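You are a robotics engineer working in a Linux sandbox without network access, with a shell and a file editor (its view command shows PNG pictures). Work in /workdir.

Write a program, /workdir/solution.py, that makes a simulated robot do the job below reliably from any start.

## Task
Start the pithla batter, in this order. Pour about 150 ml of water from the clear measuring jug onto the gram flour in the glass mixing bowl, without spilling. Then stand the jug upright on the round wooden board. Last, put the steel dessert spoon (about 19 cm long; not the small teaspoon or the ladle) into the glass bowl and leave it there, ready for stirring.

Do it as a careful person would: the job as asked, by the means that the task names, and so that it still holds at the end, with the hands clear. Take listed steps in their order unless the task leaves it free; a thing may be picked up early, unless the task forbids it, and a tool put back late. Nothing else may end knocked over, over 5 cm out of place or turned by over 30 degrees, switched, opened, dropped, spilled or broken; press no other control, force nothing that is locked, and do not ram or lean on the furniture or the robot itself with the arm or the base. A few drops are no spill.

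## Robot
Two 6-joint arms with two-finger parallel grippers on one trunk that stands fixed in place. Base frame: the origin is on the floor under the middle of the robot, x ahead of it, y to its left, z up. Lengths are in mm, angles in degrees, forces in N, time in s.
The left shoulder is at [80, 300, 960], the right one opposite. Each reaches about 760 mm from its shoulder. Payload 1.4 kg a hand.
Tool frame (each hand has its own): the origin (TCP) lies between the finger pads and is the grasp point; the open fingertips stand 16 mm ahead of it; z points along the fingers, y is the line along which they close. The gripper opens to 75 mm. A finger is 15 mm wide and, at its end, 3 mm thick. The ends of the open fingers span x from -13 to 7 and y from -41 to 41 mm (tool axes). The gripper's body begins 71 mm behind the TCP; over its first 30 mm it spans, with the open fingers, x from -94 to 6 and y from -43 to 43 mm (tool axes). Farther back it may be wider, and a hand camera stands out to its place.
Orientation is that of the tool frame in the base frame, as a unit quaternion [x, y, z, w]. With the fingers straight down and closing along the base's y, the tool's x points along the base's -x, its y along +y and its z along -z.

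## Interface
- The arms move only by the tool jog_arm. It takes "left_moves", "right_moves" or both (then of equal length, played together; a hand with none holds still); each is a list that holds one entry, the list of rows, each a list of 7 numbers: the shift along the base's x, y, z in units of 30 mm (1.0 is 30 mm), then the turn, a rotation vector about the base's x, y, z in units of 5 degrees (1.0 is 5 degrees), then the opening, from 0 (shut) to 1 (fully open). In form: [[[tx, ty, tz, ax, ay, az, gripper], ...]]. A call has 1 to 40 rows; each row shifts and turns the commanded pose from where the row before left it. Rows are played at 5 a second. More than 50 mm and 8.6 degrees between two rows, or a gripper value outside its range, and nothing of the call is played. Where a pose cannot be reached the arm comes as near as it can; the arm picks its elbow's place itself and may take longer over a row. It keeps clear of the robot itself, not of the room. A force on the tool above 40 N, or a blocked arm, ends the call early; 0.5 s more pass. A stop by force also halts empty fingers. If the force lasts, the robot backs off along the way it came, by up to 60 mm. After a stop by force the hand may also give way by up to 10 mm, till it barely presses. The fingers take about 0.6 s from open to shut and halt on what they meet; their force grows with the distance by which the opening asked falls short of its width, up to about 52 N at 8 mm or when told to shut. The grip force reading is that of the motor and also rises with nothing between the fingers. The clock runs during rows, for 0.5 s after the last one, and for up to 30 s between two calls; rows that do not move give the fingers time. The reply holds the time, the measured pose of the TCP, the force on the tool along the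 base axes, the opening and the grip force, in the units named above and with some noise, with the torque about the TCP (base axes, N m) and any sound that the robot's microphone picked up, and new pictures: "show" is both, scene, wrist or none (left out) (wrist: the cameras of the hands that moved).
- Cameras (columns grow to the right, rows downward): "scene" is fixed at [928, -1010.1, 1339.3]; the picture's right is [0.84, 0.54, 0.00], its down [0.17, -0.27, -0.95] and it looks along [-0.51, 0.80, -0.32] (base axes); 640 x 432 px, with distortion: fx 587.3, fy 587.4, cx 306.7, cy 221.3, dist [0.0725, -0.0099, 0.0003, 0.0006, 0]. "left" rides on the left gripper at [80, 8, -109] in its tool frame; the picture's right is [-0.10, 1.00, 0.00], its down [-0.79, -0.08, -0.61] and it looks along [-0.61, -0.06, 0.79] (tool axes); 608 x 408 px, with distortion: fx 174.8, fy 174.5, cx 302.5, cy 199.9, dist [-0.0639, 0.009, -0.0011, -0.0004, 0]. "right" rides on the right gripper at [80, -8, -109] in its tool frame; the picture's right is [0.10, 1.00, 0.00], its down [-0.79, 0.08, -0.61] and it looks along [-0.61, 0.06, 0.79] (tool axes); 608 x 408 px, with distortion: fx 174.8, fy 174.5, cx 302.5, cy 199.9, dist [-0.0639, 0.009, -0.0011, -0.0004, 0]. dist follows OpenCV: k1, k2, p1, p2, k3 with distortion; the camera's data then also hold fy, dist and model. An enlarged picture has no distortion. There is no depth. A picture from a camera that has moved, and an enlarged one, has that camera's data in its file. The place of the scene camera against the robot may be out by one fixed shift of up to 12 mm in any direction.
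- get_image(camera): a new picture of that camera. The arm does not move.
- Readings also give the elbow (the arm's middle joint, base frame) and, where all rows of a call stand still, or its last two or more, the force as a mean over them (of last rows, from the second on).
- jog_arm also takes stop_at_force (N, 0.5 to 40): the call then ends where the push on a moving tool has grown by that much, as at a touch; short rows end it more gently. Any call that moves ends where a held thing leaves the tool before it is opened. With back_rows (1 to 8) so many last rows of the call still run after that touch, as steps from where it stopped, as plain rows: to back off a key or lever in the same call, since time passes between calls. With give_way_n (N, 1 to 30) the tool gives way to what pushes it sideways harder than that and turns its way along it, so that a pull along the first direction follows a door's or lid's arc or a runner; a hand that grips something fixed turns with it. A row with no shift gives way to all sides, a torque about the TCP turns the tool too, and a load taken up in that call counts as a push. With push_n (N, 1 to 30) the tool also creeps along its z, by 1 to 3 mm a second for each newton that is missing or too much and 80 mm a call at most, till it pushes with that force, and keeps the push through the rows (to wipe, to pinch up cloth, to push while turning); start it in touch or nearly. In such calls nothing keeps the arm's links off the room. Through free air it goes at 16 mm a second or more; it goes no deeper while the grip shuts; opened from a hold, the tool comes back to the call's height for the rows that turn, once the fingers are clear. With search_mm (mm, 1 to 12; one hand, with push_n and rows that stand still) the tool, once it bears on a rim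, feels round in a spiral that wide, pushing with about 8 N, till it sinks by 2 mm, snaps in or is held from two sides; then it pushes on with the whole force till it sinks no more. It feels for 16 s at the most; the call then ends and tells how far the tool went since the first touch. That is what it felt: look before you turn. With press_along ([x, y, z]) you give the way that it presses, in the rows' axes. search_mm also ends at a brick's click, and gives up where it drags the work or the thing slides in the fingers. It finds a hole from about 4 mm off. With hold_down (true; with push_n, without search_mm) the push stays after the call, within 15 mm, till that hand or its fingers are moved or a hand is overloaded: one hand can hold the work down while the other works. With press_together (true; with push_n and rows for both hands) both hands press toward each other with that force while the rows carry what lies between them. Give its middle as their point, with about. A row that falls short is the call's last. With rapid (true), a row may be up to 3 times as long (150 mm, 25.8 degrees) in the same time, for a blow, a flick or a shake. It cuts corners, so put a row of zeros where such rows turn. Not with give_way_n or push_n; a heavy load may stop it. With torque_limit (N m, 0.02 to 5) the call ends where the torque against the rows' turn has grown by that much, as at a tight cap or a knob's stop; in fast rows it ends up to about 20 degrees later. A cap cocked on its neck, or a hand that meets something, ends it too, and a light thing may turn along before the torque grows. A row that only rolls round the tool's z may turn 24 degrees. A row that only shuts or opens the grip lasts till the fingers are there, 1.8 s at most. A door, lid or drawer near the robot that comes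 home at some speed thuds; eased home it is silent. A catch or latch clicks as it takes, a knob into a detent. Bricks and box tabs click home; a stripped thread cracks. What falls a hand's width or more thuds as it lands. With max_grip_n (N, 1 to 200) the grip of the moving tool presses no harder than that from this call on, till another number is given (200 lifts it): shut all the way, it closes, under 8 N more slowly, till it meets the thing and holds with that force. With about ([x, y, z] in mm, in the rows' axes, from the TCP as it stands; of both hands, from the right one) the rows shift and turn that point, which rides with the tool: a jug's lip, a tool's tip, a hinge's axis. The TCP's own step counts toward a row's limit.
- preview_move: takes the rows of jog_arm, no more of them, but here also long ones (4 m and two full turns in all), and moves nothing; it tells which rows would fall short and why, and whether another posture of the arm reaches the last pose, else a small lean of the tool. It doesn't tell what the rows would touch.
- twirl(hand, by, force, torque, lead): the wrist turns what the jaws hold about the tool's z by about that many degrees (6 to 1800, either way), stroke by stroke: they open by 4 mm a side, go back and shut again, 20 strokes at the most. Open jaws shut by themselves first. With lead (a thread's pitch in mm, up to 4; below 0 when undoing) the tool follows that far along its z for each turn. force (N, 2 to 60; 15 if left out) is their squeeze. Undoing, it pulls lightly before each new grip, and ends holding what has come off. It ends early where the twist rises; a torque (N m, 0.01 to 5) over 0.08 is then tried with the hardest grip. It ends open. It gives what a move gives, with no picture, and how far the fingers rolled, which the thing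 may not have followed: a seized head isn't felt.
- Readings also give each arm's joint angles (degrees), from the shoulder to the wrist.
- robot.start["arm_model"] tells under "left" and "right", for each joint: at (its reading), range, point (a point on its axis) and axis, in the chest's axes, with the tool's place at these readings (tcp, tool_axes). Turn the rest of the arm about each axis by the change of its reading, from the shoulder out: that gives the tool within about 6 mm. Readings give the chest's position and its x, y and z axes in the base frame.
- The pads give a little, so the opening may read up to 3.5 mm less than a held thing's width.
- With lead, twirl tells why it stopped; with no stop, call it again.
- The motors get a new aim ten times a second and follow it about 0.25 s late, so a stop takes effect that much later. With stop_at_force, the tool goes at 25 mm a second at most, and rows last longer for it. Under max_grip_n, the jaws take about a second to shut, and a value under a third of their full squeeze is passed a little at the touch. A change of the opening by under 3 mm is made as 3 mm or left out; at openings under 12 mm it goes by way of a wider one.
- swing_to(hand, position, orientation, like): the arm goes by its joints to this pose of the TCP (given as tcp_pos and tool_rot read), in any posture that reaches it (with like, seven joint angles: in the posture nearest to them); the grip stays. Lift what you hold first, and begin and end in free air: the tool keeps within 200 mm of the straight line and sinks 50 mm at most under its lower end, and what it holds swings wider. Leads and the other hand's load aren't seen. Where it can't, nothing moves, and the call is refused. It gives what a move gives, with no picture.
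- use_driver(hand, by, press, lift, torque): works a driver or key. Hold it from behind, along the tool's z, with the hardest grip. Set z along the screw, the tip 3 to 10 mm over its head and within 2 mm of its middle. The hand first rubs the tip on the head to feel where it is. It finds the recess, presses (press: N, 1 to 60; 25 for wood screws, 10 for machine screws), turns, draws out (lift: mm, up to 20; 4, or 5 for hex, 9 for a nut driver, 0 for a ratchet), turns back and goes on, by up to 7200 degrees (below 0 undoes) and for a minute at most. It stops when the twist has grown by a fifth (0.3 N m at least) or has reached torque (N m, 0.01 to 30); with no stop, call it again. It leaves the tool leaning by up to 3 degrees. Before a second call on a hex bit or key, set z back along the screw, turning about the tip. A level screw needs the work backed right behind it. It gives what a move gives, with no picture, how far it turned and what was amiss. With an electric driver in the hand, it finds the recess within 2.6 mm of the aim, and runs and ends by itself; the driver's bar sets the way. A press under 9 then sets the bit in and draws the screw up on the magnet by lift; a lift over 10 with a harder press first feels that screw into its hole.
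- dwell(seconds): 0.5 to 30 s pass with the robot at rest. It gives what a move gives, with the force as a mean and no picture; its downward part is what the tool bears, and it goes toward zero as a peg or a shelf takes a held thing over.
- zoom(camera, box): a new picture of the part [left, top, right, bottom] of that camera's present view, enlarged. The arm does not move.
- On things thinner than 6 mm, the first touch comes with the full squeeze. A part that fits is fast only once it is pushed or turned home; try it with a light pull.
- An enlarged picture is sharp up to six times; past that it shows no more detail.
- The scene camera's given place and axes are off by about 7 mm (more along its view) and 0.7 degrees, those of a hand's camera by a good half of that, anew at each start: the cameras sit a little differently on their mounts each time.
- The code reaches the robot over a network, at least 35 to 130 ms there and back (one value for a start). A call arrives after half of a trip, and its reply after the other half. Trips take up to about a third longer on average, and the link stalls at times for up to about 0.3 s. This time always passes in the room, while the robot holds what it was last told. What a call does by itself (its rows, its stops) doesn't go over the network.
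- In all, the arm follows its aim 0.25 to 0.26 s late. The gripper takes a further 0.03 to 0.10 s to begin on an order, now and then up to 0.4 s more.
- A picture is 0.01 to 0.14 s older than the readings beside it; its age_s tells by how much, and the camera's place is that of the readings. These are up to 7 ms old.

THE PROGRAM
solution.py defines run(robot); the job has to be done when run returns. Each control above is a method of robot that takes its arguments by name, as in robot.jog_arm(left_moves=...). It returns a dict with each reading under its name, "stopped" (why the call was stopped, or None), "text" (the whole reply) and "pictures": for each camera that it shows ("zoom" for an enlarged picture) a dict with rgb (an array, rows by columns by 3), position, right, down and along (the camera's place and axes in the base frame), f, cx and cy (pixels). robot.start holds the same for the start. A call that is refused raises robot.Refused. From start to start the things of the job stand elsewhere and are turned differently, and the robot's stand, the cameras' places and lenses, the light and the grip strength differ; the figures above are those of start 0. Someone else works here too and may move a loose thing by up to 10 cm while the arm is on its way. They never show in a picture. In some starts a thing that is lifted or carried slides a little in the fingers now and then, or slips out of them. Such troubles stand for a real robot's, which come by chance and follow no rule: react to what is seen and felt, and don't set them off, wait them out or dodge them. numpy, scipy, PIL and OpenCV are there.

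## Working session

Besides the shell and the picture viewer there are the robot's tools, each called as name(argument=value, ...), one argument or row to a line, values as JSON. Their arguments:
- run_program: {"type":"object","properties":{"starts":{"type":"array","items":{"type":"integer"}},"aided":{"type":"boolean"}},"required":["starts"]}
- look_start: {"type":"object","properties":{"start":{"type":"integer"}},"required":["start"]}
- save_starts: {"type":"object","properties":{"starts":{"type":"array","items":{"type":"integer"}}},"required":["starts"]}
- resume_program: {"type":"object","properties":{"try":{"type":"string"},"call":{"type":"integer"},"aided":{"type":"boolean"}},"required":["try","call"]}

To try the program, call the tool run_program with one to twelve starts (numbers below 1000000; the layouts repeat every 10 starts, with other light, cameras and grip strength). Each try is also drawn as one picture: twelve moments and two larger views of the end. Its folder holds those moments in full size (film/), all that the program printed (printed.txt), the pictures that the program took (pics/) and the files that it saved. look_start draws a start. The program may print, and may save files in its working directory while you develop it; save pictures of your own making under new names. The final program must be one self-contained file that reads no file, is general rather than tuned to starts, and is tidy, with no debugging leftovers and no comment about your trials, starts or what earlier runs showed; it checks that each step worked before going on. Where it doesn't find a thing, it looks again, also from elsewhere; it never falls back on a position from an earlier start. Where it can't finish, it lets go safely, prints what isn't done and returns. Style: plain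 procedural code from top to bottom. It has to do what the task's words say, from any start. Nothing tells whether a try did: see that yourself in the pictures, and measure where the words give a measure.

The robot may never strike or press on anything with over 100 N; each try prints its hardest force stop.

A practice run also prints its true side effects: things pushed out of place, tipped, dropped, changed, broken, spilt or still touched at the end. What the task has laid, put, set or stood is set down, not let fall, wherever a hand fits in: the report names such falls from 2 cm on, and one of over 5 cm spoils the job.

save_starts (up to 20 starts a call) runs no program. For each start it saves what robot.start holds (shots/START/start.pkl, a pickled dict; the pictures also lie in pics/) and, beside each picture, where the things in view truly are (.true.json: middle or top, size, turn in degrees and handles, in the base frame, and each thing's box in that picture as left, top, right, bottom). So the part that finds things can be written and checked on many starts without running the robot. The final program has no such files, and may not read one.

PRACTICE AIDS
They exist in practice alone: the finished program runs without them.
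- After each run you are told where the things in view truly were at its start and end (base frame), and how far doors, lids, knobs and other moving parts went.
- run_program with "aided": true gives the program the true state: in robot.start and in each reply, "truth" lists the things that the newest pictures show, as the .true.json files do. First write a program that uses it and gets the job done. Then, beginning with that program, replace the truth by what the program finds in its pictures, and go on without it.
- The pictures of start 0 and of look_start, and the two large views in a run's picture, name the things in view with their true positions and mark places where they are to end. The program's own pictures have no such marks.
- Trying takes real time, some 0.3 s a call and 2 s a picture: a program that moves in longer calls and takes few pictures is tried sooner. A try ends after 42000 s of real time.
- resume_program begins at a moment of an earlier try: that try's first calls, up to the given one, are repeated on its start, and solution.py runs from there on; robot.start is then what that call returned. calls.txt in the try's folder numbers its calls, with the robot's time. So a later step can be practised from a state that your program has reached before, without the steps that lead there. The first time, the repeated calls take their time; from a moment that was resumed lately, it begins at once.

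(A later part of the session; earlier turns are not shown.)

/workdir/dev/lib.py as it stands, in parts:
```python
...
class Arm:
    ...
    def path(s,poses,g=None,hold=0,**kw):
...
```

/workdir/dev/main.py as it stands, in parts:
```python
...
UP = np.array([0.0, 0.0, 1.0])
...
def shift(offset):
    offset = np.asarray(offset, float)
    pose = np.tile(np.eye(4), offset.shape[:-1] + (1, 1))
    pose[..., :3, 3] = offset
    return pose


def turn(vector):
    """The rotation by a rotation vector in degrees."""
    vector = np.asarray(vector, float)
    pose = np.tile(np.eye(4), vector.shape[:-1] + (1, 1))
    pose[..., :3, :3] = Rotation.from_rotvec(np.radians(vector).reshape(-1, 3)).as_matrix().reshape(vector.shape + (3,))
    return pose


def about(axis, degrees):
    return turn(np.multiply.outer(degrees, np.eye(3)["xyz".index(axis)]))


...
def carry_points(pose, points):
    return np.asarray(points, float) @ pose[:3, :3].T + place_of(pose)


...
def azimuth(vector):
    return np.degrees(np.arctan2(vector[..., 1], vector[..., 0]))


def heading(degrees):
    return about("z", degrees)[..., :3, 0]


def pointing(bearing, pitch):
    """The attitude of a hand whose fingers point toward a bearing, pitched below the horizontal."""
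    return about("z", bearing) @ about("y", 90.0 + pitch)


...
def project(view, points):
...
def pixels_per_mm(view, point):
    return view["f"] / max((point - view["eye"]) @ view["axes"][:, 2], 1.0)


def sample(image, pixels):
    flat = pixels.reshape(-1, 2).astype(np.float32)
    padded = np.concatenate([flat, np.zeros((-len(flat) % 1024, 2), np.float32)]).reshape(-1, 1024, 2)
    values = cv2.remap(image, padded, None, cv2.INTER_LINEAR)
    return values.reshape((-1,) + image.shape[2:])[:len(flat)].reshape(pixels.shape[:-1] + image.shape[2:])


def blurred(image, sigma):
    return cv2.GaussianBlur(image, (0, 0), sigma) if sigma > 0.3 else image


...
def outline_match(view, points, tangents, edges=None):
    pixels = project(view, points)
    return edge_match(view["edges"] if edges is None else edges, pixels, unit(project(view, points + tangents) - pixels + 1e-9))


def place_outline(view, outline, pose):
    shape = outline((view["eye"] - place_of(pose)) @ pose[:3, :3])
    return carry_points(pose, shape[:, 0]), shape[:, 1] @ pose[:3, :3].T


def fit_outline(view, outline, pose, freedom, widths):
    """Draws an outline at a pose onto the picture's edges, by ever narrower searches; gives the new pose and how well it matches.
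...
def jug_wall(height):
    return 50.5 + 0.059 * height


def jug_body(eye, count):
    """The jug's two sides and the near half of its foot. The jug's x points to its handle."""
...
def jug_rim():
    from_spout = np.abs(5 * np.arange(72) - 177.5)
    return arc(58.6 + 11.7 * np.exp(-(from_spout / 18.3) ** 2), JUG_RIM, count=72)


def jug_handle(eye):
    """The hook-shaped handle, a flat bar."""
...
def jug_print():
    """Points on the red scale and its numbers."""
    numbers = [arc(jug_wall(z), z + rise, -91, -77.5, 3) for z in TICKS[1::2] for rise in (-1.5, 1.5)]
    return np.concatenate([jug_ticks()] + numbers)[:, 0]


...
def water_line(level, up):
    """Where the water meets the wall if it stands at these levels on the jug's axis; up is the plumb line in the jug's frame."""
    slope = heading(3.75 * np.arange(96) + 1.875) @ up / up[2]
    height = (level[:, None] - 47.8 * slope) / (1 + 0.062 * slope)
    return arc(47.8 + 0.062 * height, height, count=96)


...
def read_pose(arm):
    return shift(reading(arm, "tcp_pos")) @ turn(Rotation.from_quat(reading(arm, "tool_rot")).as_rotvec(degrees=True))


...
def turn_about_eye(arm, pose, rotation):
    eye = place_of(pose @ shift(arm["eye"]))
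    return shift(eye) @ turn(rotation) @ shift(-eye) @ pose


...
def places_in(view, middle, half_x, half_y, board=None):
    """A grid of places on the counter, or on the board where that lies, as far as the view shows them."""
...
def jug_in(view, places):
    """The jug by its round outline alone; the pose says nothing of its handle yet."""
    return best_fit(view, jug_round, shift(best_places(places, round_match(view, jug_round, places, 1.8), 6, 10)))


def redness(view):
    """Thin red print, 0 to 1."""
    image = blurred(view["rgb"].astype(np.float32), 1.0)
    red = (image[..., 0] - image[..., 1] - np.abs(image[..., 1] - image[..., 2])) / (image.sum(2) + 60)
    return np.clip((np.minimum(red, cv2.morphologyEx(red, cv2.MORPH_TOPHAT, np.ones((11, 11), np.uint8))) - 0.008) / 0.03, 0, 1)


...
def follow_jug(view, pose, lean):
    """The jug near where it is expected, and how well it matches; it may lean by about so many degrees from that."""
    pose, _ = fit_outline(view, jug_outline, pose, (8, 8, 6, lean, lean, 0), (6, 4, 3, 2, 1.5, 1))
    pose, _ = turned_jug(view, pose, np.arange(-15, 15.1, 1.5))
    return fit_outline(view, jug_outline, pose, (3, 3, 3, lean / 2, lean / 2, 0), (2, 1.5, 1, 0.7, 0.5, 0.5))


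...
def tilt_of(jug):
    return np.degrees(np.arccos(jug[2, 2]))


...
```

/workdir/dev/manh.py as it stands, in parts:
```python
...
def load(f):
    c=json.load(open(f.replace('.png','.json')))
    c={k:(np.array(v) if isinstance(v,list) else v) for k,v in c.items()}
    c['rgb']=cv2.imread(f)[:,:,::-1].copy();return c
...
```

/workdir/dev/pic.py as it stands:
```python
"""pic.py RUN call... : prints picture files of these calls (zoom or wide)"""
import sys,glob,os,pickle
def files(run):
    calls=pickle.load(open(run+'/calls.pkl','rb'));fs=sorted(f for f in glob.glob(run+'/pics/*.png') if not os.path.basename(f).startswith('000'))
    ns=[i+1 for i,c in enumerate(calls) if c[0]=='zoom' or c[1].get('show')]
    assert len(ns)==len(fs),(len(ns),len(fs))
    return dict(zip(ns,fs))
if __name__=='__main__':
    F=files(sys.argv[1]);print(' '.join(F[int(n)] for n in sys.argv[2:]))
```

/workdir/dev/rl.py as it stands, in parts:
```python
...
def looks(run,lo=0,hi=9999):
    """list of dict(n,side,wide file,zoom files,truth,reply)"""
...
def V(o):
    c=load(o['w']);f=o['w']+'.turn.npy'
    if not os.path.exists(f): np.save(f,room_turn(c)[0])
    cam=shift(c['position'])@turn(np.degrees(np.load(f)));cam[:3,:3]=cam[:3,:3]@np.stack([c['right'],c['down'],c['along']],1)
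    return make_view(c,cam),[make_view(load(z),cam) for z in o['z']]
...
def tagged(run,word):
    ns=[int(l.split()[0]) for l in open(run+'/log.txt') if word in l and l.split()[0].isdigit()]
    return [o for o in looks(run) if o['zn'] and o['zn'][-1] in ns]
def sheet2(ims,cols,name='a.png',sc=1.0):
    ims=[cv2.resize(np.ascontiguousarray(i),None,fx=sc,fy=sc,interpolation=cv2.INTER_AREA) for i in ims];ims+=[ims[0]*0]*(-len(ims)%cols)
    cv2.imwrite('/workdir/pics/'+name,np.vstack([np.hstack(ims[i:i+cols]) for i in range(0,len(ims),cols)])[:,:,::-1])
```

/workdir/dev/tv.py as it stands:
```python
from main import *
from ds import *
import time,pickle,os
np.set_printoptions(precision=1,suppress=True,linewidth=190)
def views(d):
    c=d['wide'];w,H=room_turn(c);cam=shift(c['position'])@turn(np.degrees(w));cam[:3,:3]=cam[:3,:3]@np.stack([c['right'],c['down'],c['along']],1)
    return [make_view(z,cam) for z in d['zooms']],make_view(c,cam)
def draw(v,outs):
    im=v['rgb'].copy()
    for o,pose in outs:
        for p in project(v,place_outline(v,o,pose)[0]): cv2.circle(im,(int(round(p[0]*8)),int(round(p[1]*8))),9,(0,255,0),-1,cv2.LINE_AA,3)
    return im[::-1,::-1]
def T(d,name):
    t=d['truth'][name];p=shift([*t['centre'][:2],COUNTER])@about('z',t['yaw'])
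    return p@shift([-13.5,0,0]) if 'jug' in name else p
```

View /workdir/pics/a.png

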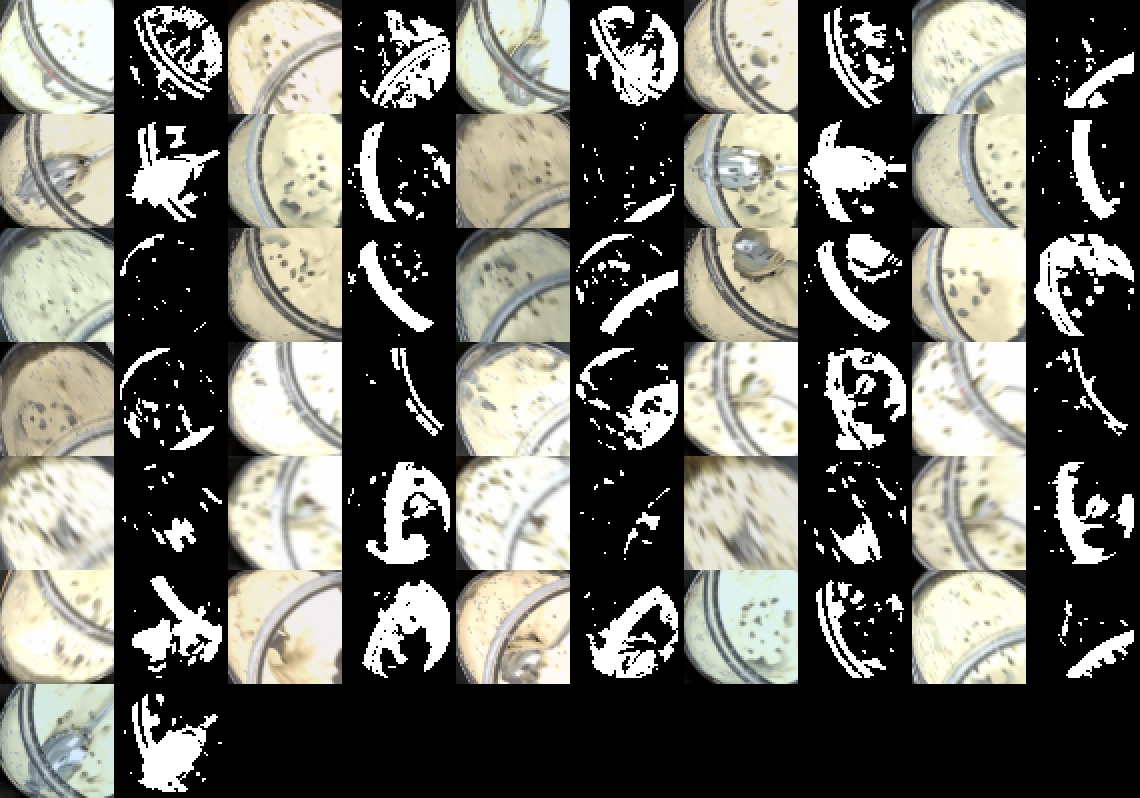

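```bash
cd /workdir/dev
cat > t_w.py <<'E'
from rl import *
def hand_of(o):
    arm={'reply':o['reply'],'side':o['side'],'eye':np.array([80,8*(1 if o['side']=='left' else -1),-109.])}
    V(o);return turn_about_eye(arm,read_pose(arm),np.degrees(np.load(o['w']+'.turn.npy')))
def held(run):
    L={int(l.split()[0]):l for l in open(run+'/log.txt') if ' held ' in l}
    for o in looks(run):
        if o['zn'] and o['zn'][-1] in L:
            import re;m=re.search(r'G r(\d+) a(-?\d+) z(\d+) az(-?\d+) p(\d+)',L[o['zn'][-1]]);o['G']=[float(x) for x in m.groups()];o['line']=L[o['zn'][-1]];yield o
def Gm(g): return shift(g[0]*heading(g[1])+g[2]*UP)@pointing(g[3],g[4])@about('z',2.5*np.sign((g[3]-g[1]+180)%360-180))
if __name__=='__main__':
  for run in sorted(glob.glob(sys.argv[1])):
    s=''
    for o in held(run):
        if not(-60<o['G'][1]<-25 and 30<o['G'][3]<70): continue
        w,zs=V(o);jug,m=follow_jug(zs[0],hand_of(o)@np.linalg.inv(Gm(o['G'])),4.0)
        if tilt_of(jug)>15: continue
        levels=np.arange(10,110,0.2);lines=water_line(levels,jug[2,:3])
        mt=outline_match(zs[0],carry_points(jug,lines[...,0,:]),lines[...,1,:]@jug[:3,:3].T).mean(1);k=mt.argmax();far=np.abs(levels-levels[k])>4
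        ml=lambda l:np.interp(l,(JUG_FLOOR,)+TICKS,125*np.arange(9))
        s+=' %d:%.0f(%.2f/%.2f)'%(o['n'],ml(levels[k]),mt[k],mt[far].max())
    print(run[-6:],s)
E
python3 t_w.py "../runs/01[12]_*"
```

```text
start0  70:333(0.67/0.32) 74:336(0.63/0.32) 106:185(0.70/0.35) 115:190(0.77/0.41)
start2  28:374(0.71/0.30) 39:376(0.72/0.22) 78:371(0.57/0.29) 83:369(0.50/0.26) 113:241(0.47/0.27) 142:190(0.47/0.28) 151:138(0.36/0.28)
start3  26:394(0.58/0.29) 39:411(0.55/0.28) 74:413(0.62/0.28) 78:401(0.57/0.28) 107:285(0.71/0.27) 134:229(0.67/0.31) 145:218(0.57/0.27)
start1  28:316(0.70/0.30) 33:320(0.66/0.29) 65:198(0.60/0.27) 98:169(0.57/0.27) 107:169(0.66/0.30)
start4  124:428(0.66/0.24) 129:428(0.68/0.28) 158:310(0.69/0.28) 187:267(0.50/0.23) 196:262(0.54/0.36)
start5  24:403(0.59/0.31) 37:405(0.62/0.30) 74:401(0.52/0.28) 79:401(0.57/0.36) 110:263(0.67/0.34) 139:247(0.71/0.34) 148:244(0.57/0.27)
start6  78:321(0.54/0.23) 83:329(0.61/0.31) 112:190(0.60/0.35) 140:172(0.62/0.24) 149:166(0.67/0.41)
start8  27:379(0.65/0.34) 31:379(0.61/0.36) 61:250(0.70/0.31) 89:191(0.64/0.37) 98:198(0.74/0.39)
start9  108:308(0.68/0.47) 113:320(0.79/0.32) 144:199(0.77/0.32) 174:171(0.82/0.36) 183:163(0.80/0.38)
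```

```bash
cd /workdir/dev; cat > t_w2.py <<'E'
from t_w import *
from scipy.ndimage import gaussian_filter1d as gf
if not os.path.exists('w.pkl'):
  D=[]
  for run in sorted(glob.glob('../runs/01[12]_*')):
    g=0;tips=[int(l.split()[0]) for l in open(run+'/log.txt') if 'TIPPED' in l]
    for o in held(run):
        if not(-60<o['G'][1]<-25 and 30<o['G'][3]<70) or o['G'][2]>144: continue
        w,zs=V(o);fits=[follow_jug(zs[0],hand_of(o)@np.linalg.inv(Gm(np.add(o['G'],d))),4.0)[0] for d in ([0,0,0,0,0],[2,2,-2,2,1])]
        if tilt_of(fits[0])>15: continue
        D.append((run[-6:]+str(sum(t<o['n'] for t in tips)),zs[0],fits))
  pickle.dump(D,open('w.pkl','wb'))
D=pickle.load(open('w.pkl','rb'))
def measure(view,jug,arcs=180,sm=0,ticks=False,far=False):
    levels=np.arange(10,110,0.1);lines=water_line(levels,jug[2,:3]);ang=3.75*np.arange(96)+1.875
    facing=azimuth((view['eye']-jug[:3,3])@jug[:3,:3]);off=np.abs((ang-facing+180)%360-180);lines=lines[:,(off<=arcs)|(far&(off>=180-arcs))]
    mt=outline_match(view,carry_points(jug,lines[...,0,:]),lines[...,1,:]@jug[:3,:3].T).mean(1)
    if sm: mt=gf(mt,sm*10)
    marks=np.array((JUG_FLOOR,)+TICKS)
    if ticks:
        im=blurred(view['rgb'].astype(np.float32),1.5);red=(im[...,0]-im[...,1])/(im.sum(2)+60);sh=np.arange(-3,3,0.1)
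        d=[sh[sample(red,project(view,carry_points(jug,arc(jug_wall(z),z,-110,-102,6)[:,0]+sh[:,None,None]*UP))).mean(1).argmax()] for z in TICKS[:5]]
        marks=marks+np.polyval(np.polyfit(TICKS[:5],d,1),marks)
    return np.interp(levels[mt.argmax()],marks,125*np.arange(9))
base=None
for kw in (dict(),dict(sm=.7),dict(ticks=1),dict(sm=.7,ticks=1),dict(arcs=60,sm=.7),dict(arcs=60,sm=.7,ticks=1),dict(arcs=60,sm=.3,ticks=1),dict(arcs=60,sm=1.0,ticks=1),dict(arcs=40,sm=.7,ticks=1),dict(arcs=60,sm=.7,ticks=1,far=True)):
    G={}
    for g,v,fits in D: G.setdefault(g,[]).append([measure(v,f,**kw) for f in fits])
    a=np.concatenate([np.array(x) for x in G.values()]);base=a if base is None else base
    res=np.concatenate([(np.mean(x,1)-np.mean(x))*np.sqrt(len(x)/(len(x)-1)) for x in G.values() if len(x)>1])
    print(kw,'same pic %.1f'%(np.std(a[:,0]-a[:,1])/1.41),'between %.1f max %.0f'%(res.std(),np.abs(res).max()),'vs base',np.polyfit(base.mean(1)-300,(a-base).mean(1),1).round(3).tolist())
E
python3 t_w2.py
```

```text
{} same pic 2.4 between 4.2 max 9 vs base [0.0, 0.0]
{'sm': 0.7} same pic 1.3 between 3.9 max 10 vs base [-0.0, 0.27]
{'ticks': 1} same pic 2.0 between 4.8 max 15 vs base [-0.035, 4.352]
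{'sm': 0.7, 'ticks': 1} same pic 0.9 between 4.4 max 9 vs base [-0.036, 4.621]
{'arcs': 60, 'sm': 0.7} same pic 1.5 between 4.0 max 9 vs base [0.012, -2.079]
{'arcs': 60, 'sm': 0.7, 'ticks': 1} same pic 1.0 between 4.3 max 9 vs base [-0.024, 2.348]
{'arcs': 60, 'sm': 0.3, 'ticks': 1} same pic 1.2 between 4.5 max 9 vs base [-0.023, 1.913]
{'arcs': 60, 'sm': 1.0, 'ticks': 1} same pic 1.0 between 4.5 max 10 vs base [-0.025, 2.39]
{'arcs': 40, 'sm': 0.7, 'ticks': 1} same pic 0.9 between 4.4 max 9 vs base [-0.026, 2.707]
{'arcs': 60, 'sm': 0.7, 'ticks': 1, 'far': True} same pic 1.0 between 4.7 max 11 vs base [-0.032, 5.573]
```

```bash
cd /workdir/dev; cat > t_sl.py <<'E'
from t_w import *
def follow2(view,pose):
    fits=[follow_jug(view,pose,4.0)]
    if fits[0][1]<0.52:
        fits+=[follow_jug(view,p,4.0) for p in (fits[0][0],shift(-10*UP)@pose,pose@shift(-18*UP))]
    return max(fits,key=lambda f:f[1])
def desc(G): return 'r%.0f a%.0f z%.0f az%.0f p%.0f'%(np.hypot(*G[:2,3]),azimuth(G[:3,3]),G[2,3],azimuth(G[:3,2]),-np.degrees(np.arcsin(G[2,2])))
for run,lo,hi in (('011_start2',90,160),('012_start4',135,200),('012_start6',20,30),('011_start3',180,200),('012_start4',20,85),('012_start1',135,160)):
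    G=None
    for o in held('../runs/'+run):
        if not lo<=o['n']<=hi: G=Gm(o['G']);continue
        if G is None or np.linalg.norm(G[:3,3]-Gm(o['G'])[:3,3])>40: G=Gm(o['G'])
        w,zs=V(o);H=hand_of(o);t=time.time();jug,m=follow2(zs[0],H@np.linalg.inv(G));G=np.linalg.inv(jug)@H
        print(run[-1],o['n'],'%.2f'%m,desc(G),'t%.1f'%tilt_of(jug),o['truth']['measuring jug']['tilt'],'| was',o['line'].split()[3],o['G'],'%.1fs'%(time.time()-t))
E
python3 t_sl.py | cut -c1-110 | awk 'NR<=14 || NR%2==0 || $3<0.5'
```

```text
2 91 0.65 r57 a-43 z140 az55 p39 t50.6 52 | was 0.64 [57.0, -43.0, 140.0, 55.0, 38.0] 0.1s
2 102 0.52 r59 a-40 z139 az58 p39 t61.2 61 | was 0.54 [59.0, -41.0, 139.0, 58.0, 39.0] 0.1s
2 105 0.52 r61 a-56 z139 az44 p38 t62.3 62 | was 0.51 [60.0, -57.0, 139.0, 43.0, 38.0] 0.1s
2 108 0.47 r60 a-40 z139 az59 p39 t62.8 62 | was 0.49 [60.0, -41.0, 139.0, 58.0, 39.0] 0.5s
2 113 0.66 r58 a-40 z149 az60 p38 t4.4 4 | was 0.44 [70.0, -54.0, 146.0, 65.0, 29.0] 0.5s
2 121 0.46 r62 a-44 z152 az63 p33 t56.5 59 | was 0.46 [64.0, -42.0, 151.0, 65.0, 34.0] 0.5s
2 131 0.63 r57 a-40 z148 az59 p34 t59.5 60 | was 0.61 [56.0, -40.0, 148.0, 59.0, 34.0] 0.1s
2 134 0.60 r57 a-40 z148 az59 p34 t63.7 64 | was 0.62 [56.0, -40.0, 148.0, 59.0, 33.0] 0.1s
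2 137 0.60 r57 a-40 z148 az59 p34 t63.3 64 | was 0.60 [56.0, -40.0, 148.0, 59.0, 33.0] 0.1s
2 142 0.62 r58 a-38 z149 az60 p34 t2.1 3 | was 0.64 [58.0, -39.0, 149.0, 60.0, 34.0] 0.1s
2 151 0.63 r58 a-41 z154 az61 p32 t5.0 4 | was 0.50 [61.0, -55.0, 155.0, 62.0, 31.0] 0.1s
4 137 0.66 r52 a-37 z130 az50 p41 t49.9 50 | was 0.66 [52.0, -37.0, 130.0, 50.0, 41.0] 0.1s
4 147 0.65 r53 a-38 z138 az53 p39 t56.7 57 | was 0.65 [53.0, -38.0, 138.0, 53.0, 39.0] 0.1s
4 150 0.65 r54 a-38 z137 az53 p40 t58.8 59 | was 0.65 [54.0, -38.0, 137.0, 53.0, 40.0] 0.1s
4 158 0.63 r53 a-40 z140 az53 p39 t4.3 4 | was 0.63 [53.0, -40.0, 140.0, 53.0, 39.0] 0.1s
4 176 0.54 r57 a-36 z148 az62 p36 t57.4 58 | was 0.58 [55.0, -39.0, 148.0, 58.0, 36.0] 0.1s
4 182 0.54 r55 a-39 z148 az58 p35 t60.8 61 | was 0.54 [55.0, -39.0, 148.0, 58.0, 35.0] 0.1s
4 196 0.62 r57 a-38 z153 az61 p35 t2.4 2 | was 0.62 [57.0, -38.0, 153.0, 61.0, 35.0] 0.1s
3 184 0.43 r50 a58 z127 az145 p42 t2.9 5 | was 0.39 [51.0, 56.0, 128.0, 144.0, 42.0] 0.4s
4 25 0.49 r48 a50 z128 az129 p43 t4.4 7 | was 0.46 [50.0, 60.0, 128.0, 142.0, 43.0] 0.4s
4 36 0.46 r36 a41 z143 az139 p36 t11.8 4 | was 0.43 [47.0, 50.0, 129.0, 129.0, 42.0] 0.4s
4 69 0.36 r36 a47 z142 az139 p39 t11.8 4 | was 0.45 [49.0, 60.0, 128.0, 143.0, 43.0] 0.4s
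4 78 0.39 r49 a10 z153 az141 p31 t16.4 1 | was 0.43 [50.0, 52.0, 134.0, 142.0, 43.0] 0.4s
1 151 0.57 r55 a-96 z134 az162 p40 t1.7 1 | was 0.59 [53.0, -100.0, 132.0, 163.0, 43.0] 0.1s
```

```bash
cd /workdir/dev; cat > t_x.py <<'E'
from t_w import *
ims=[]
for run,n in (('012_start4',25),('012_start4',69),('011_start3',184),('012_start6',26),('011_start0',24),('011_start2',108)):
    o=[o for o in held('../runs/'+run) if o['n']==n][0];w,zs=V(o);jug,m=follow_jug(zs[0],hand_of(o)@np.linalg.inv(Gm(o['G'])),4.0)
    print(o['G'],m);ims.append(draw(zs[0],[(jug_outline,jug)]))
sheet2(ims,2)
E
python3 t_x.py
```

```text
[50.0, 60.0, 128.0, 142.0, 43.0] 0.43863504094121714
[49.0, 60.0, 128.0, 143.0, 43.0] 0.3307790610691495
[51.0, 56.0, 128.0, 144.0, 42.0] 0.4263397430933143
[51.0, -108.0, 129.0, 167.0, 42.0] 0.3052559335054305
[52.0, 82.0, 127.0, -10.0, 43.0] 0.3943718429092127
[60.0, -41.0, 139.0, 58.0, 39.0] 0.45249386818104625
```

View /workdir/pics/a.png

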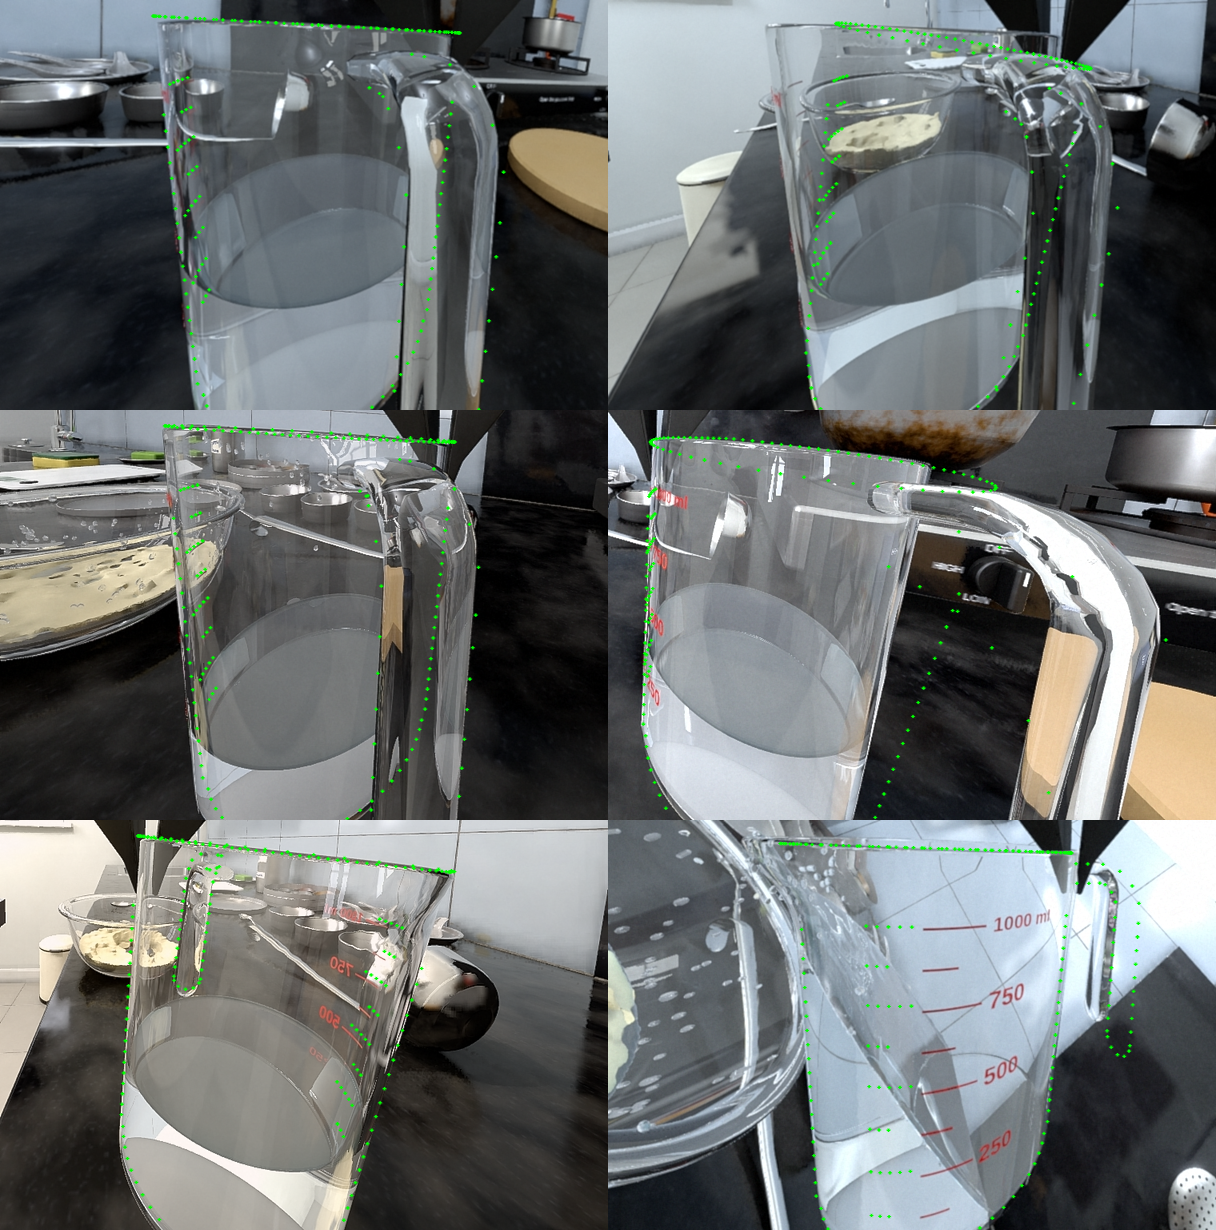

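```bash
cd /workdir/dev; cat > t_gw.py <<'E'
import sys,pickle,glob,re
for run in sorted(glob.glob(sys.argv[1])):
    C=pickle.load(open(run+'/calls.pkl','rb'));s='';prev=None
    for l in open(run+'/log.txt'):
        w=l.split()
        if 'PICK' in l and 'spoon' not in l: side=w[3];s+='\n   ';prev=None
        if ' held ' in l:
            cur=(C[int(w[0])-2][2][side+'_grip_width'],int(re.search(r' z(\d+)',l).group(1)))
            if prev is None or abs(cur[0]-prev[0])>0.15 or abs(cur[1]-prev[1])>3: s+=' %.1f:%d'%cur;prev=cur
    print(run[-7:],s.replace('\n   ',' |'))
E
python3 t_gw.py "../runs/01[12]_*"; sed -n 4,12p ../runs/012_start6/log.txt | cut -c1-130
```

```text
_start0  | 5.7:127 | 5.4:128 5.1:127
_start2  | 6.0:128 5.3:130 | 5.5:129 4.3:140 2.6:146 2.6:151 2.4:148 2.4:155
_start3  | 5.2:129 | 5.6:131 5.2:130 | 4.9:128
_start1  | 5.2:128 4.6:131 3.6:138 2.8:140 | 5.0:134
_start4  | 5.7:128 | 5.3:128 4.9:134 | | 5.3:129 4.6:138 4.2:140 3.4:146 3.0:148 2.3:153
_start5  | 5.6:130 5.2:129 | 5.6:128 | 5.2:129
_start6  | 5.4:129 | 5.8:130 5.4:128
_start8  | 5.3:130
_start9  | | | 6.2:129 | | 5.3:131
 10  14.4 spot l bowl 0.62 0.70 (565,109,858)0 d(-5,10)0
 12  16.8 spot r jug 0.64 0.79 lead0.57 (625,-115,856)-156 d(11,9)2
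 12  16.8 PICK right az 9 room 24
 15  22.9 see_jug 0.52 (623,-109,860)-157 d(9,15)1
 21  28.1 see_jug 0.61 (622,-113,860)-159 d(8,11)-1
 24  31.5 MOVED jug [601.0, -129.0, 922.0] [615.0, -128.0, 924.0]
 24  33.1 grip 5.4
 27  35.7 held 0.37 tilt 2.5 (6) G r51 a-108 z129 az167 p42 tip [ 673.  -84. 1008.] dc [-7. 11. 11.]
 35  48.1 spot l board 0.79 0.84 (603,-407,856)0 d(4,-2)0
```

```bash
cd /workdir/dev
cat > t_yw.py <<'E'
from t_w import *
import main
def make(dil,bl,wr):
  def turned_jug(view, pose, turns):
    scale, fits, votes = pixels_per_mm(view, carry_points(pose, 70 * UP)), [], []
    edges = blurred(view["edges"], 0.5 * scale)
    red = blurred(cv2.dilate(redness(view), np.ones((max(3,int(dil*scale)|1),3), np.uint8)), bl * scale)
    for trial in pose @ about("z", turns):
        trial, _ = fit_outline(view, lambda eye: np.concatenate([jug_rim(), jug_body(eye, 10)]), trial, (3, 3, 3, 0.3, 0.3, 0), (1.5, 0.8))
        match = outline_match(view, *place_outline(view, lambda eye: np.concatenate([jug_rim(), jug_handle(eye)]), trial), edges)
        printed = sample(red, project(view, carry_points(trial, jug_print()))).mean()
        fits.append(trial)
        votes.append(2 * match[:72].mean() + 0.5 * match[31:41].mean() + match[72:].mean() + wr * printed)
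    best = np.argmax(votes)
    unlike = np.abs((turns - turns[best] + 180) % 360 - 180) > 25
    return fits[best], votes[best] - np.max(votes, where=unlike, initial=0)
  return turned_jug
if not os.path.exists('h.pkl'):
    H=[];F=[]
    for run in sorted(glob.glob('../runs/01[12]_*')):
        for k,o in enumerate(held(run)):
            if -60<o['G'][1]<-25 and 30<o['G'][3]<70 and (k%2 or o['G'][2]>136): H.append((V(o)[1][0],hand_of(o),o['G'],o['truth']['measuring jug']))
        for o in tagged(run,'spot r jug'):
            T=TP(o,'jug')@shift([0,0,o['truth']['measuring jug']['centre'][2]-922]);z=V(o)[1][-1];near=places_in(z,T[:3,3],20,20)+[0,0,T[2,3]-850]
            if len(near)>100:
                p,m=jug_in(z,near)
                if m>0.5: F.append((z,p,T))
    pickle.dump((H,F),open('h.pkl','wb'))
H,F=pickle.load(open('h.pkl','rb'))
if __name__=='__main__':
  for par in ((0,.7,2),(4,.7,2),(7,.7,2),(7,.5,3)):
    main.turned_jug=make(*par);R=[]
    for v,hand,g,t in H:
        jug,m=follow_jug(v,hand@np.linalg.inv(Gm([54,-40,min(g[2],max(129,g[2]-8)),53,40])),4.0);G=np.linalg.inv(jug)@hand
        R.append((m,azimuth(G[:3,3]),tilt_of(jug)-t['tilt'],g[2]))
    R=np.array(R);L=[]
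    for v,p,T in F:
        q,l=main.turned_jug(v,p,np.arange(0,360,4.0));L.append((l,abs((azimuth(q[:3,0])-azimuth(T[:3,0])+180)%360-180)))
    L=np.array(L)
    print(par,len(R),'match %.3f low %d'%(R[:,0].mean(),(R[:,0]<.5).sum()),'yaw off %d'%(np.abs(R[:,1]+39)>6).sum(),'tilt err>2: %d'%(np.abs(R[:,2])>2).sum(),'| leads',np.sort(L[:,0])[:4].round(2).tolist(),'max err %.0f'%L[:,1].max())
E
python3 t_yw.py
```

```text
(0, 0.7, 2) 75 match 0.610 low 3 yaw off 6 tilt err>2: 1 | leads [0.57, 0.63, 0.63, 0.72] max err 2
(4, 0.7, 2) 75 match 0.612 low 3 yaw off 3 tilt err>2: 1 | leads [0.6, 0.65, 0.7, 0.71] max err 2
(7, 0.7, 2) 75 match 0.614 low 3 yaw off 5 tilt err>2: 2 | leads [0.64, 0.65, 0.69, 0.77] max err 2
(7, 0.5, 3) 75 match 0.609 low 4 yaw off 9 tilt err>2: 2 | leads [0.69, 0.78, 0.83, 1.01] max err 4
```

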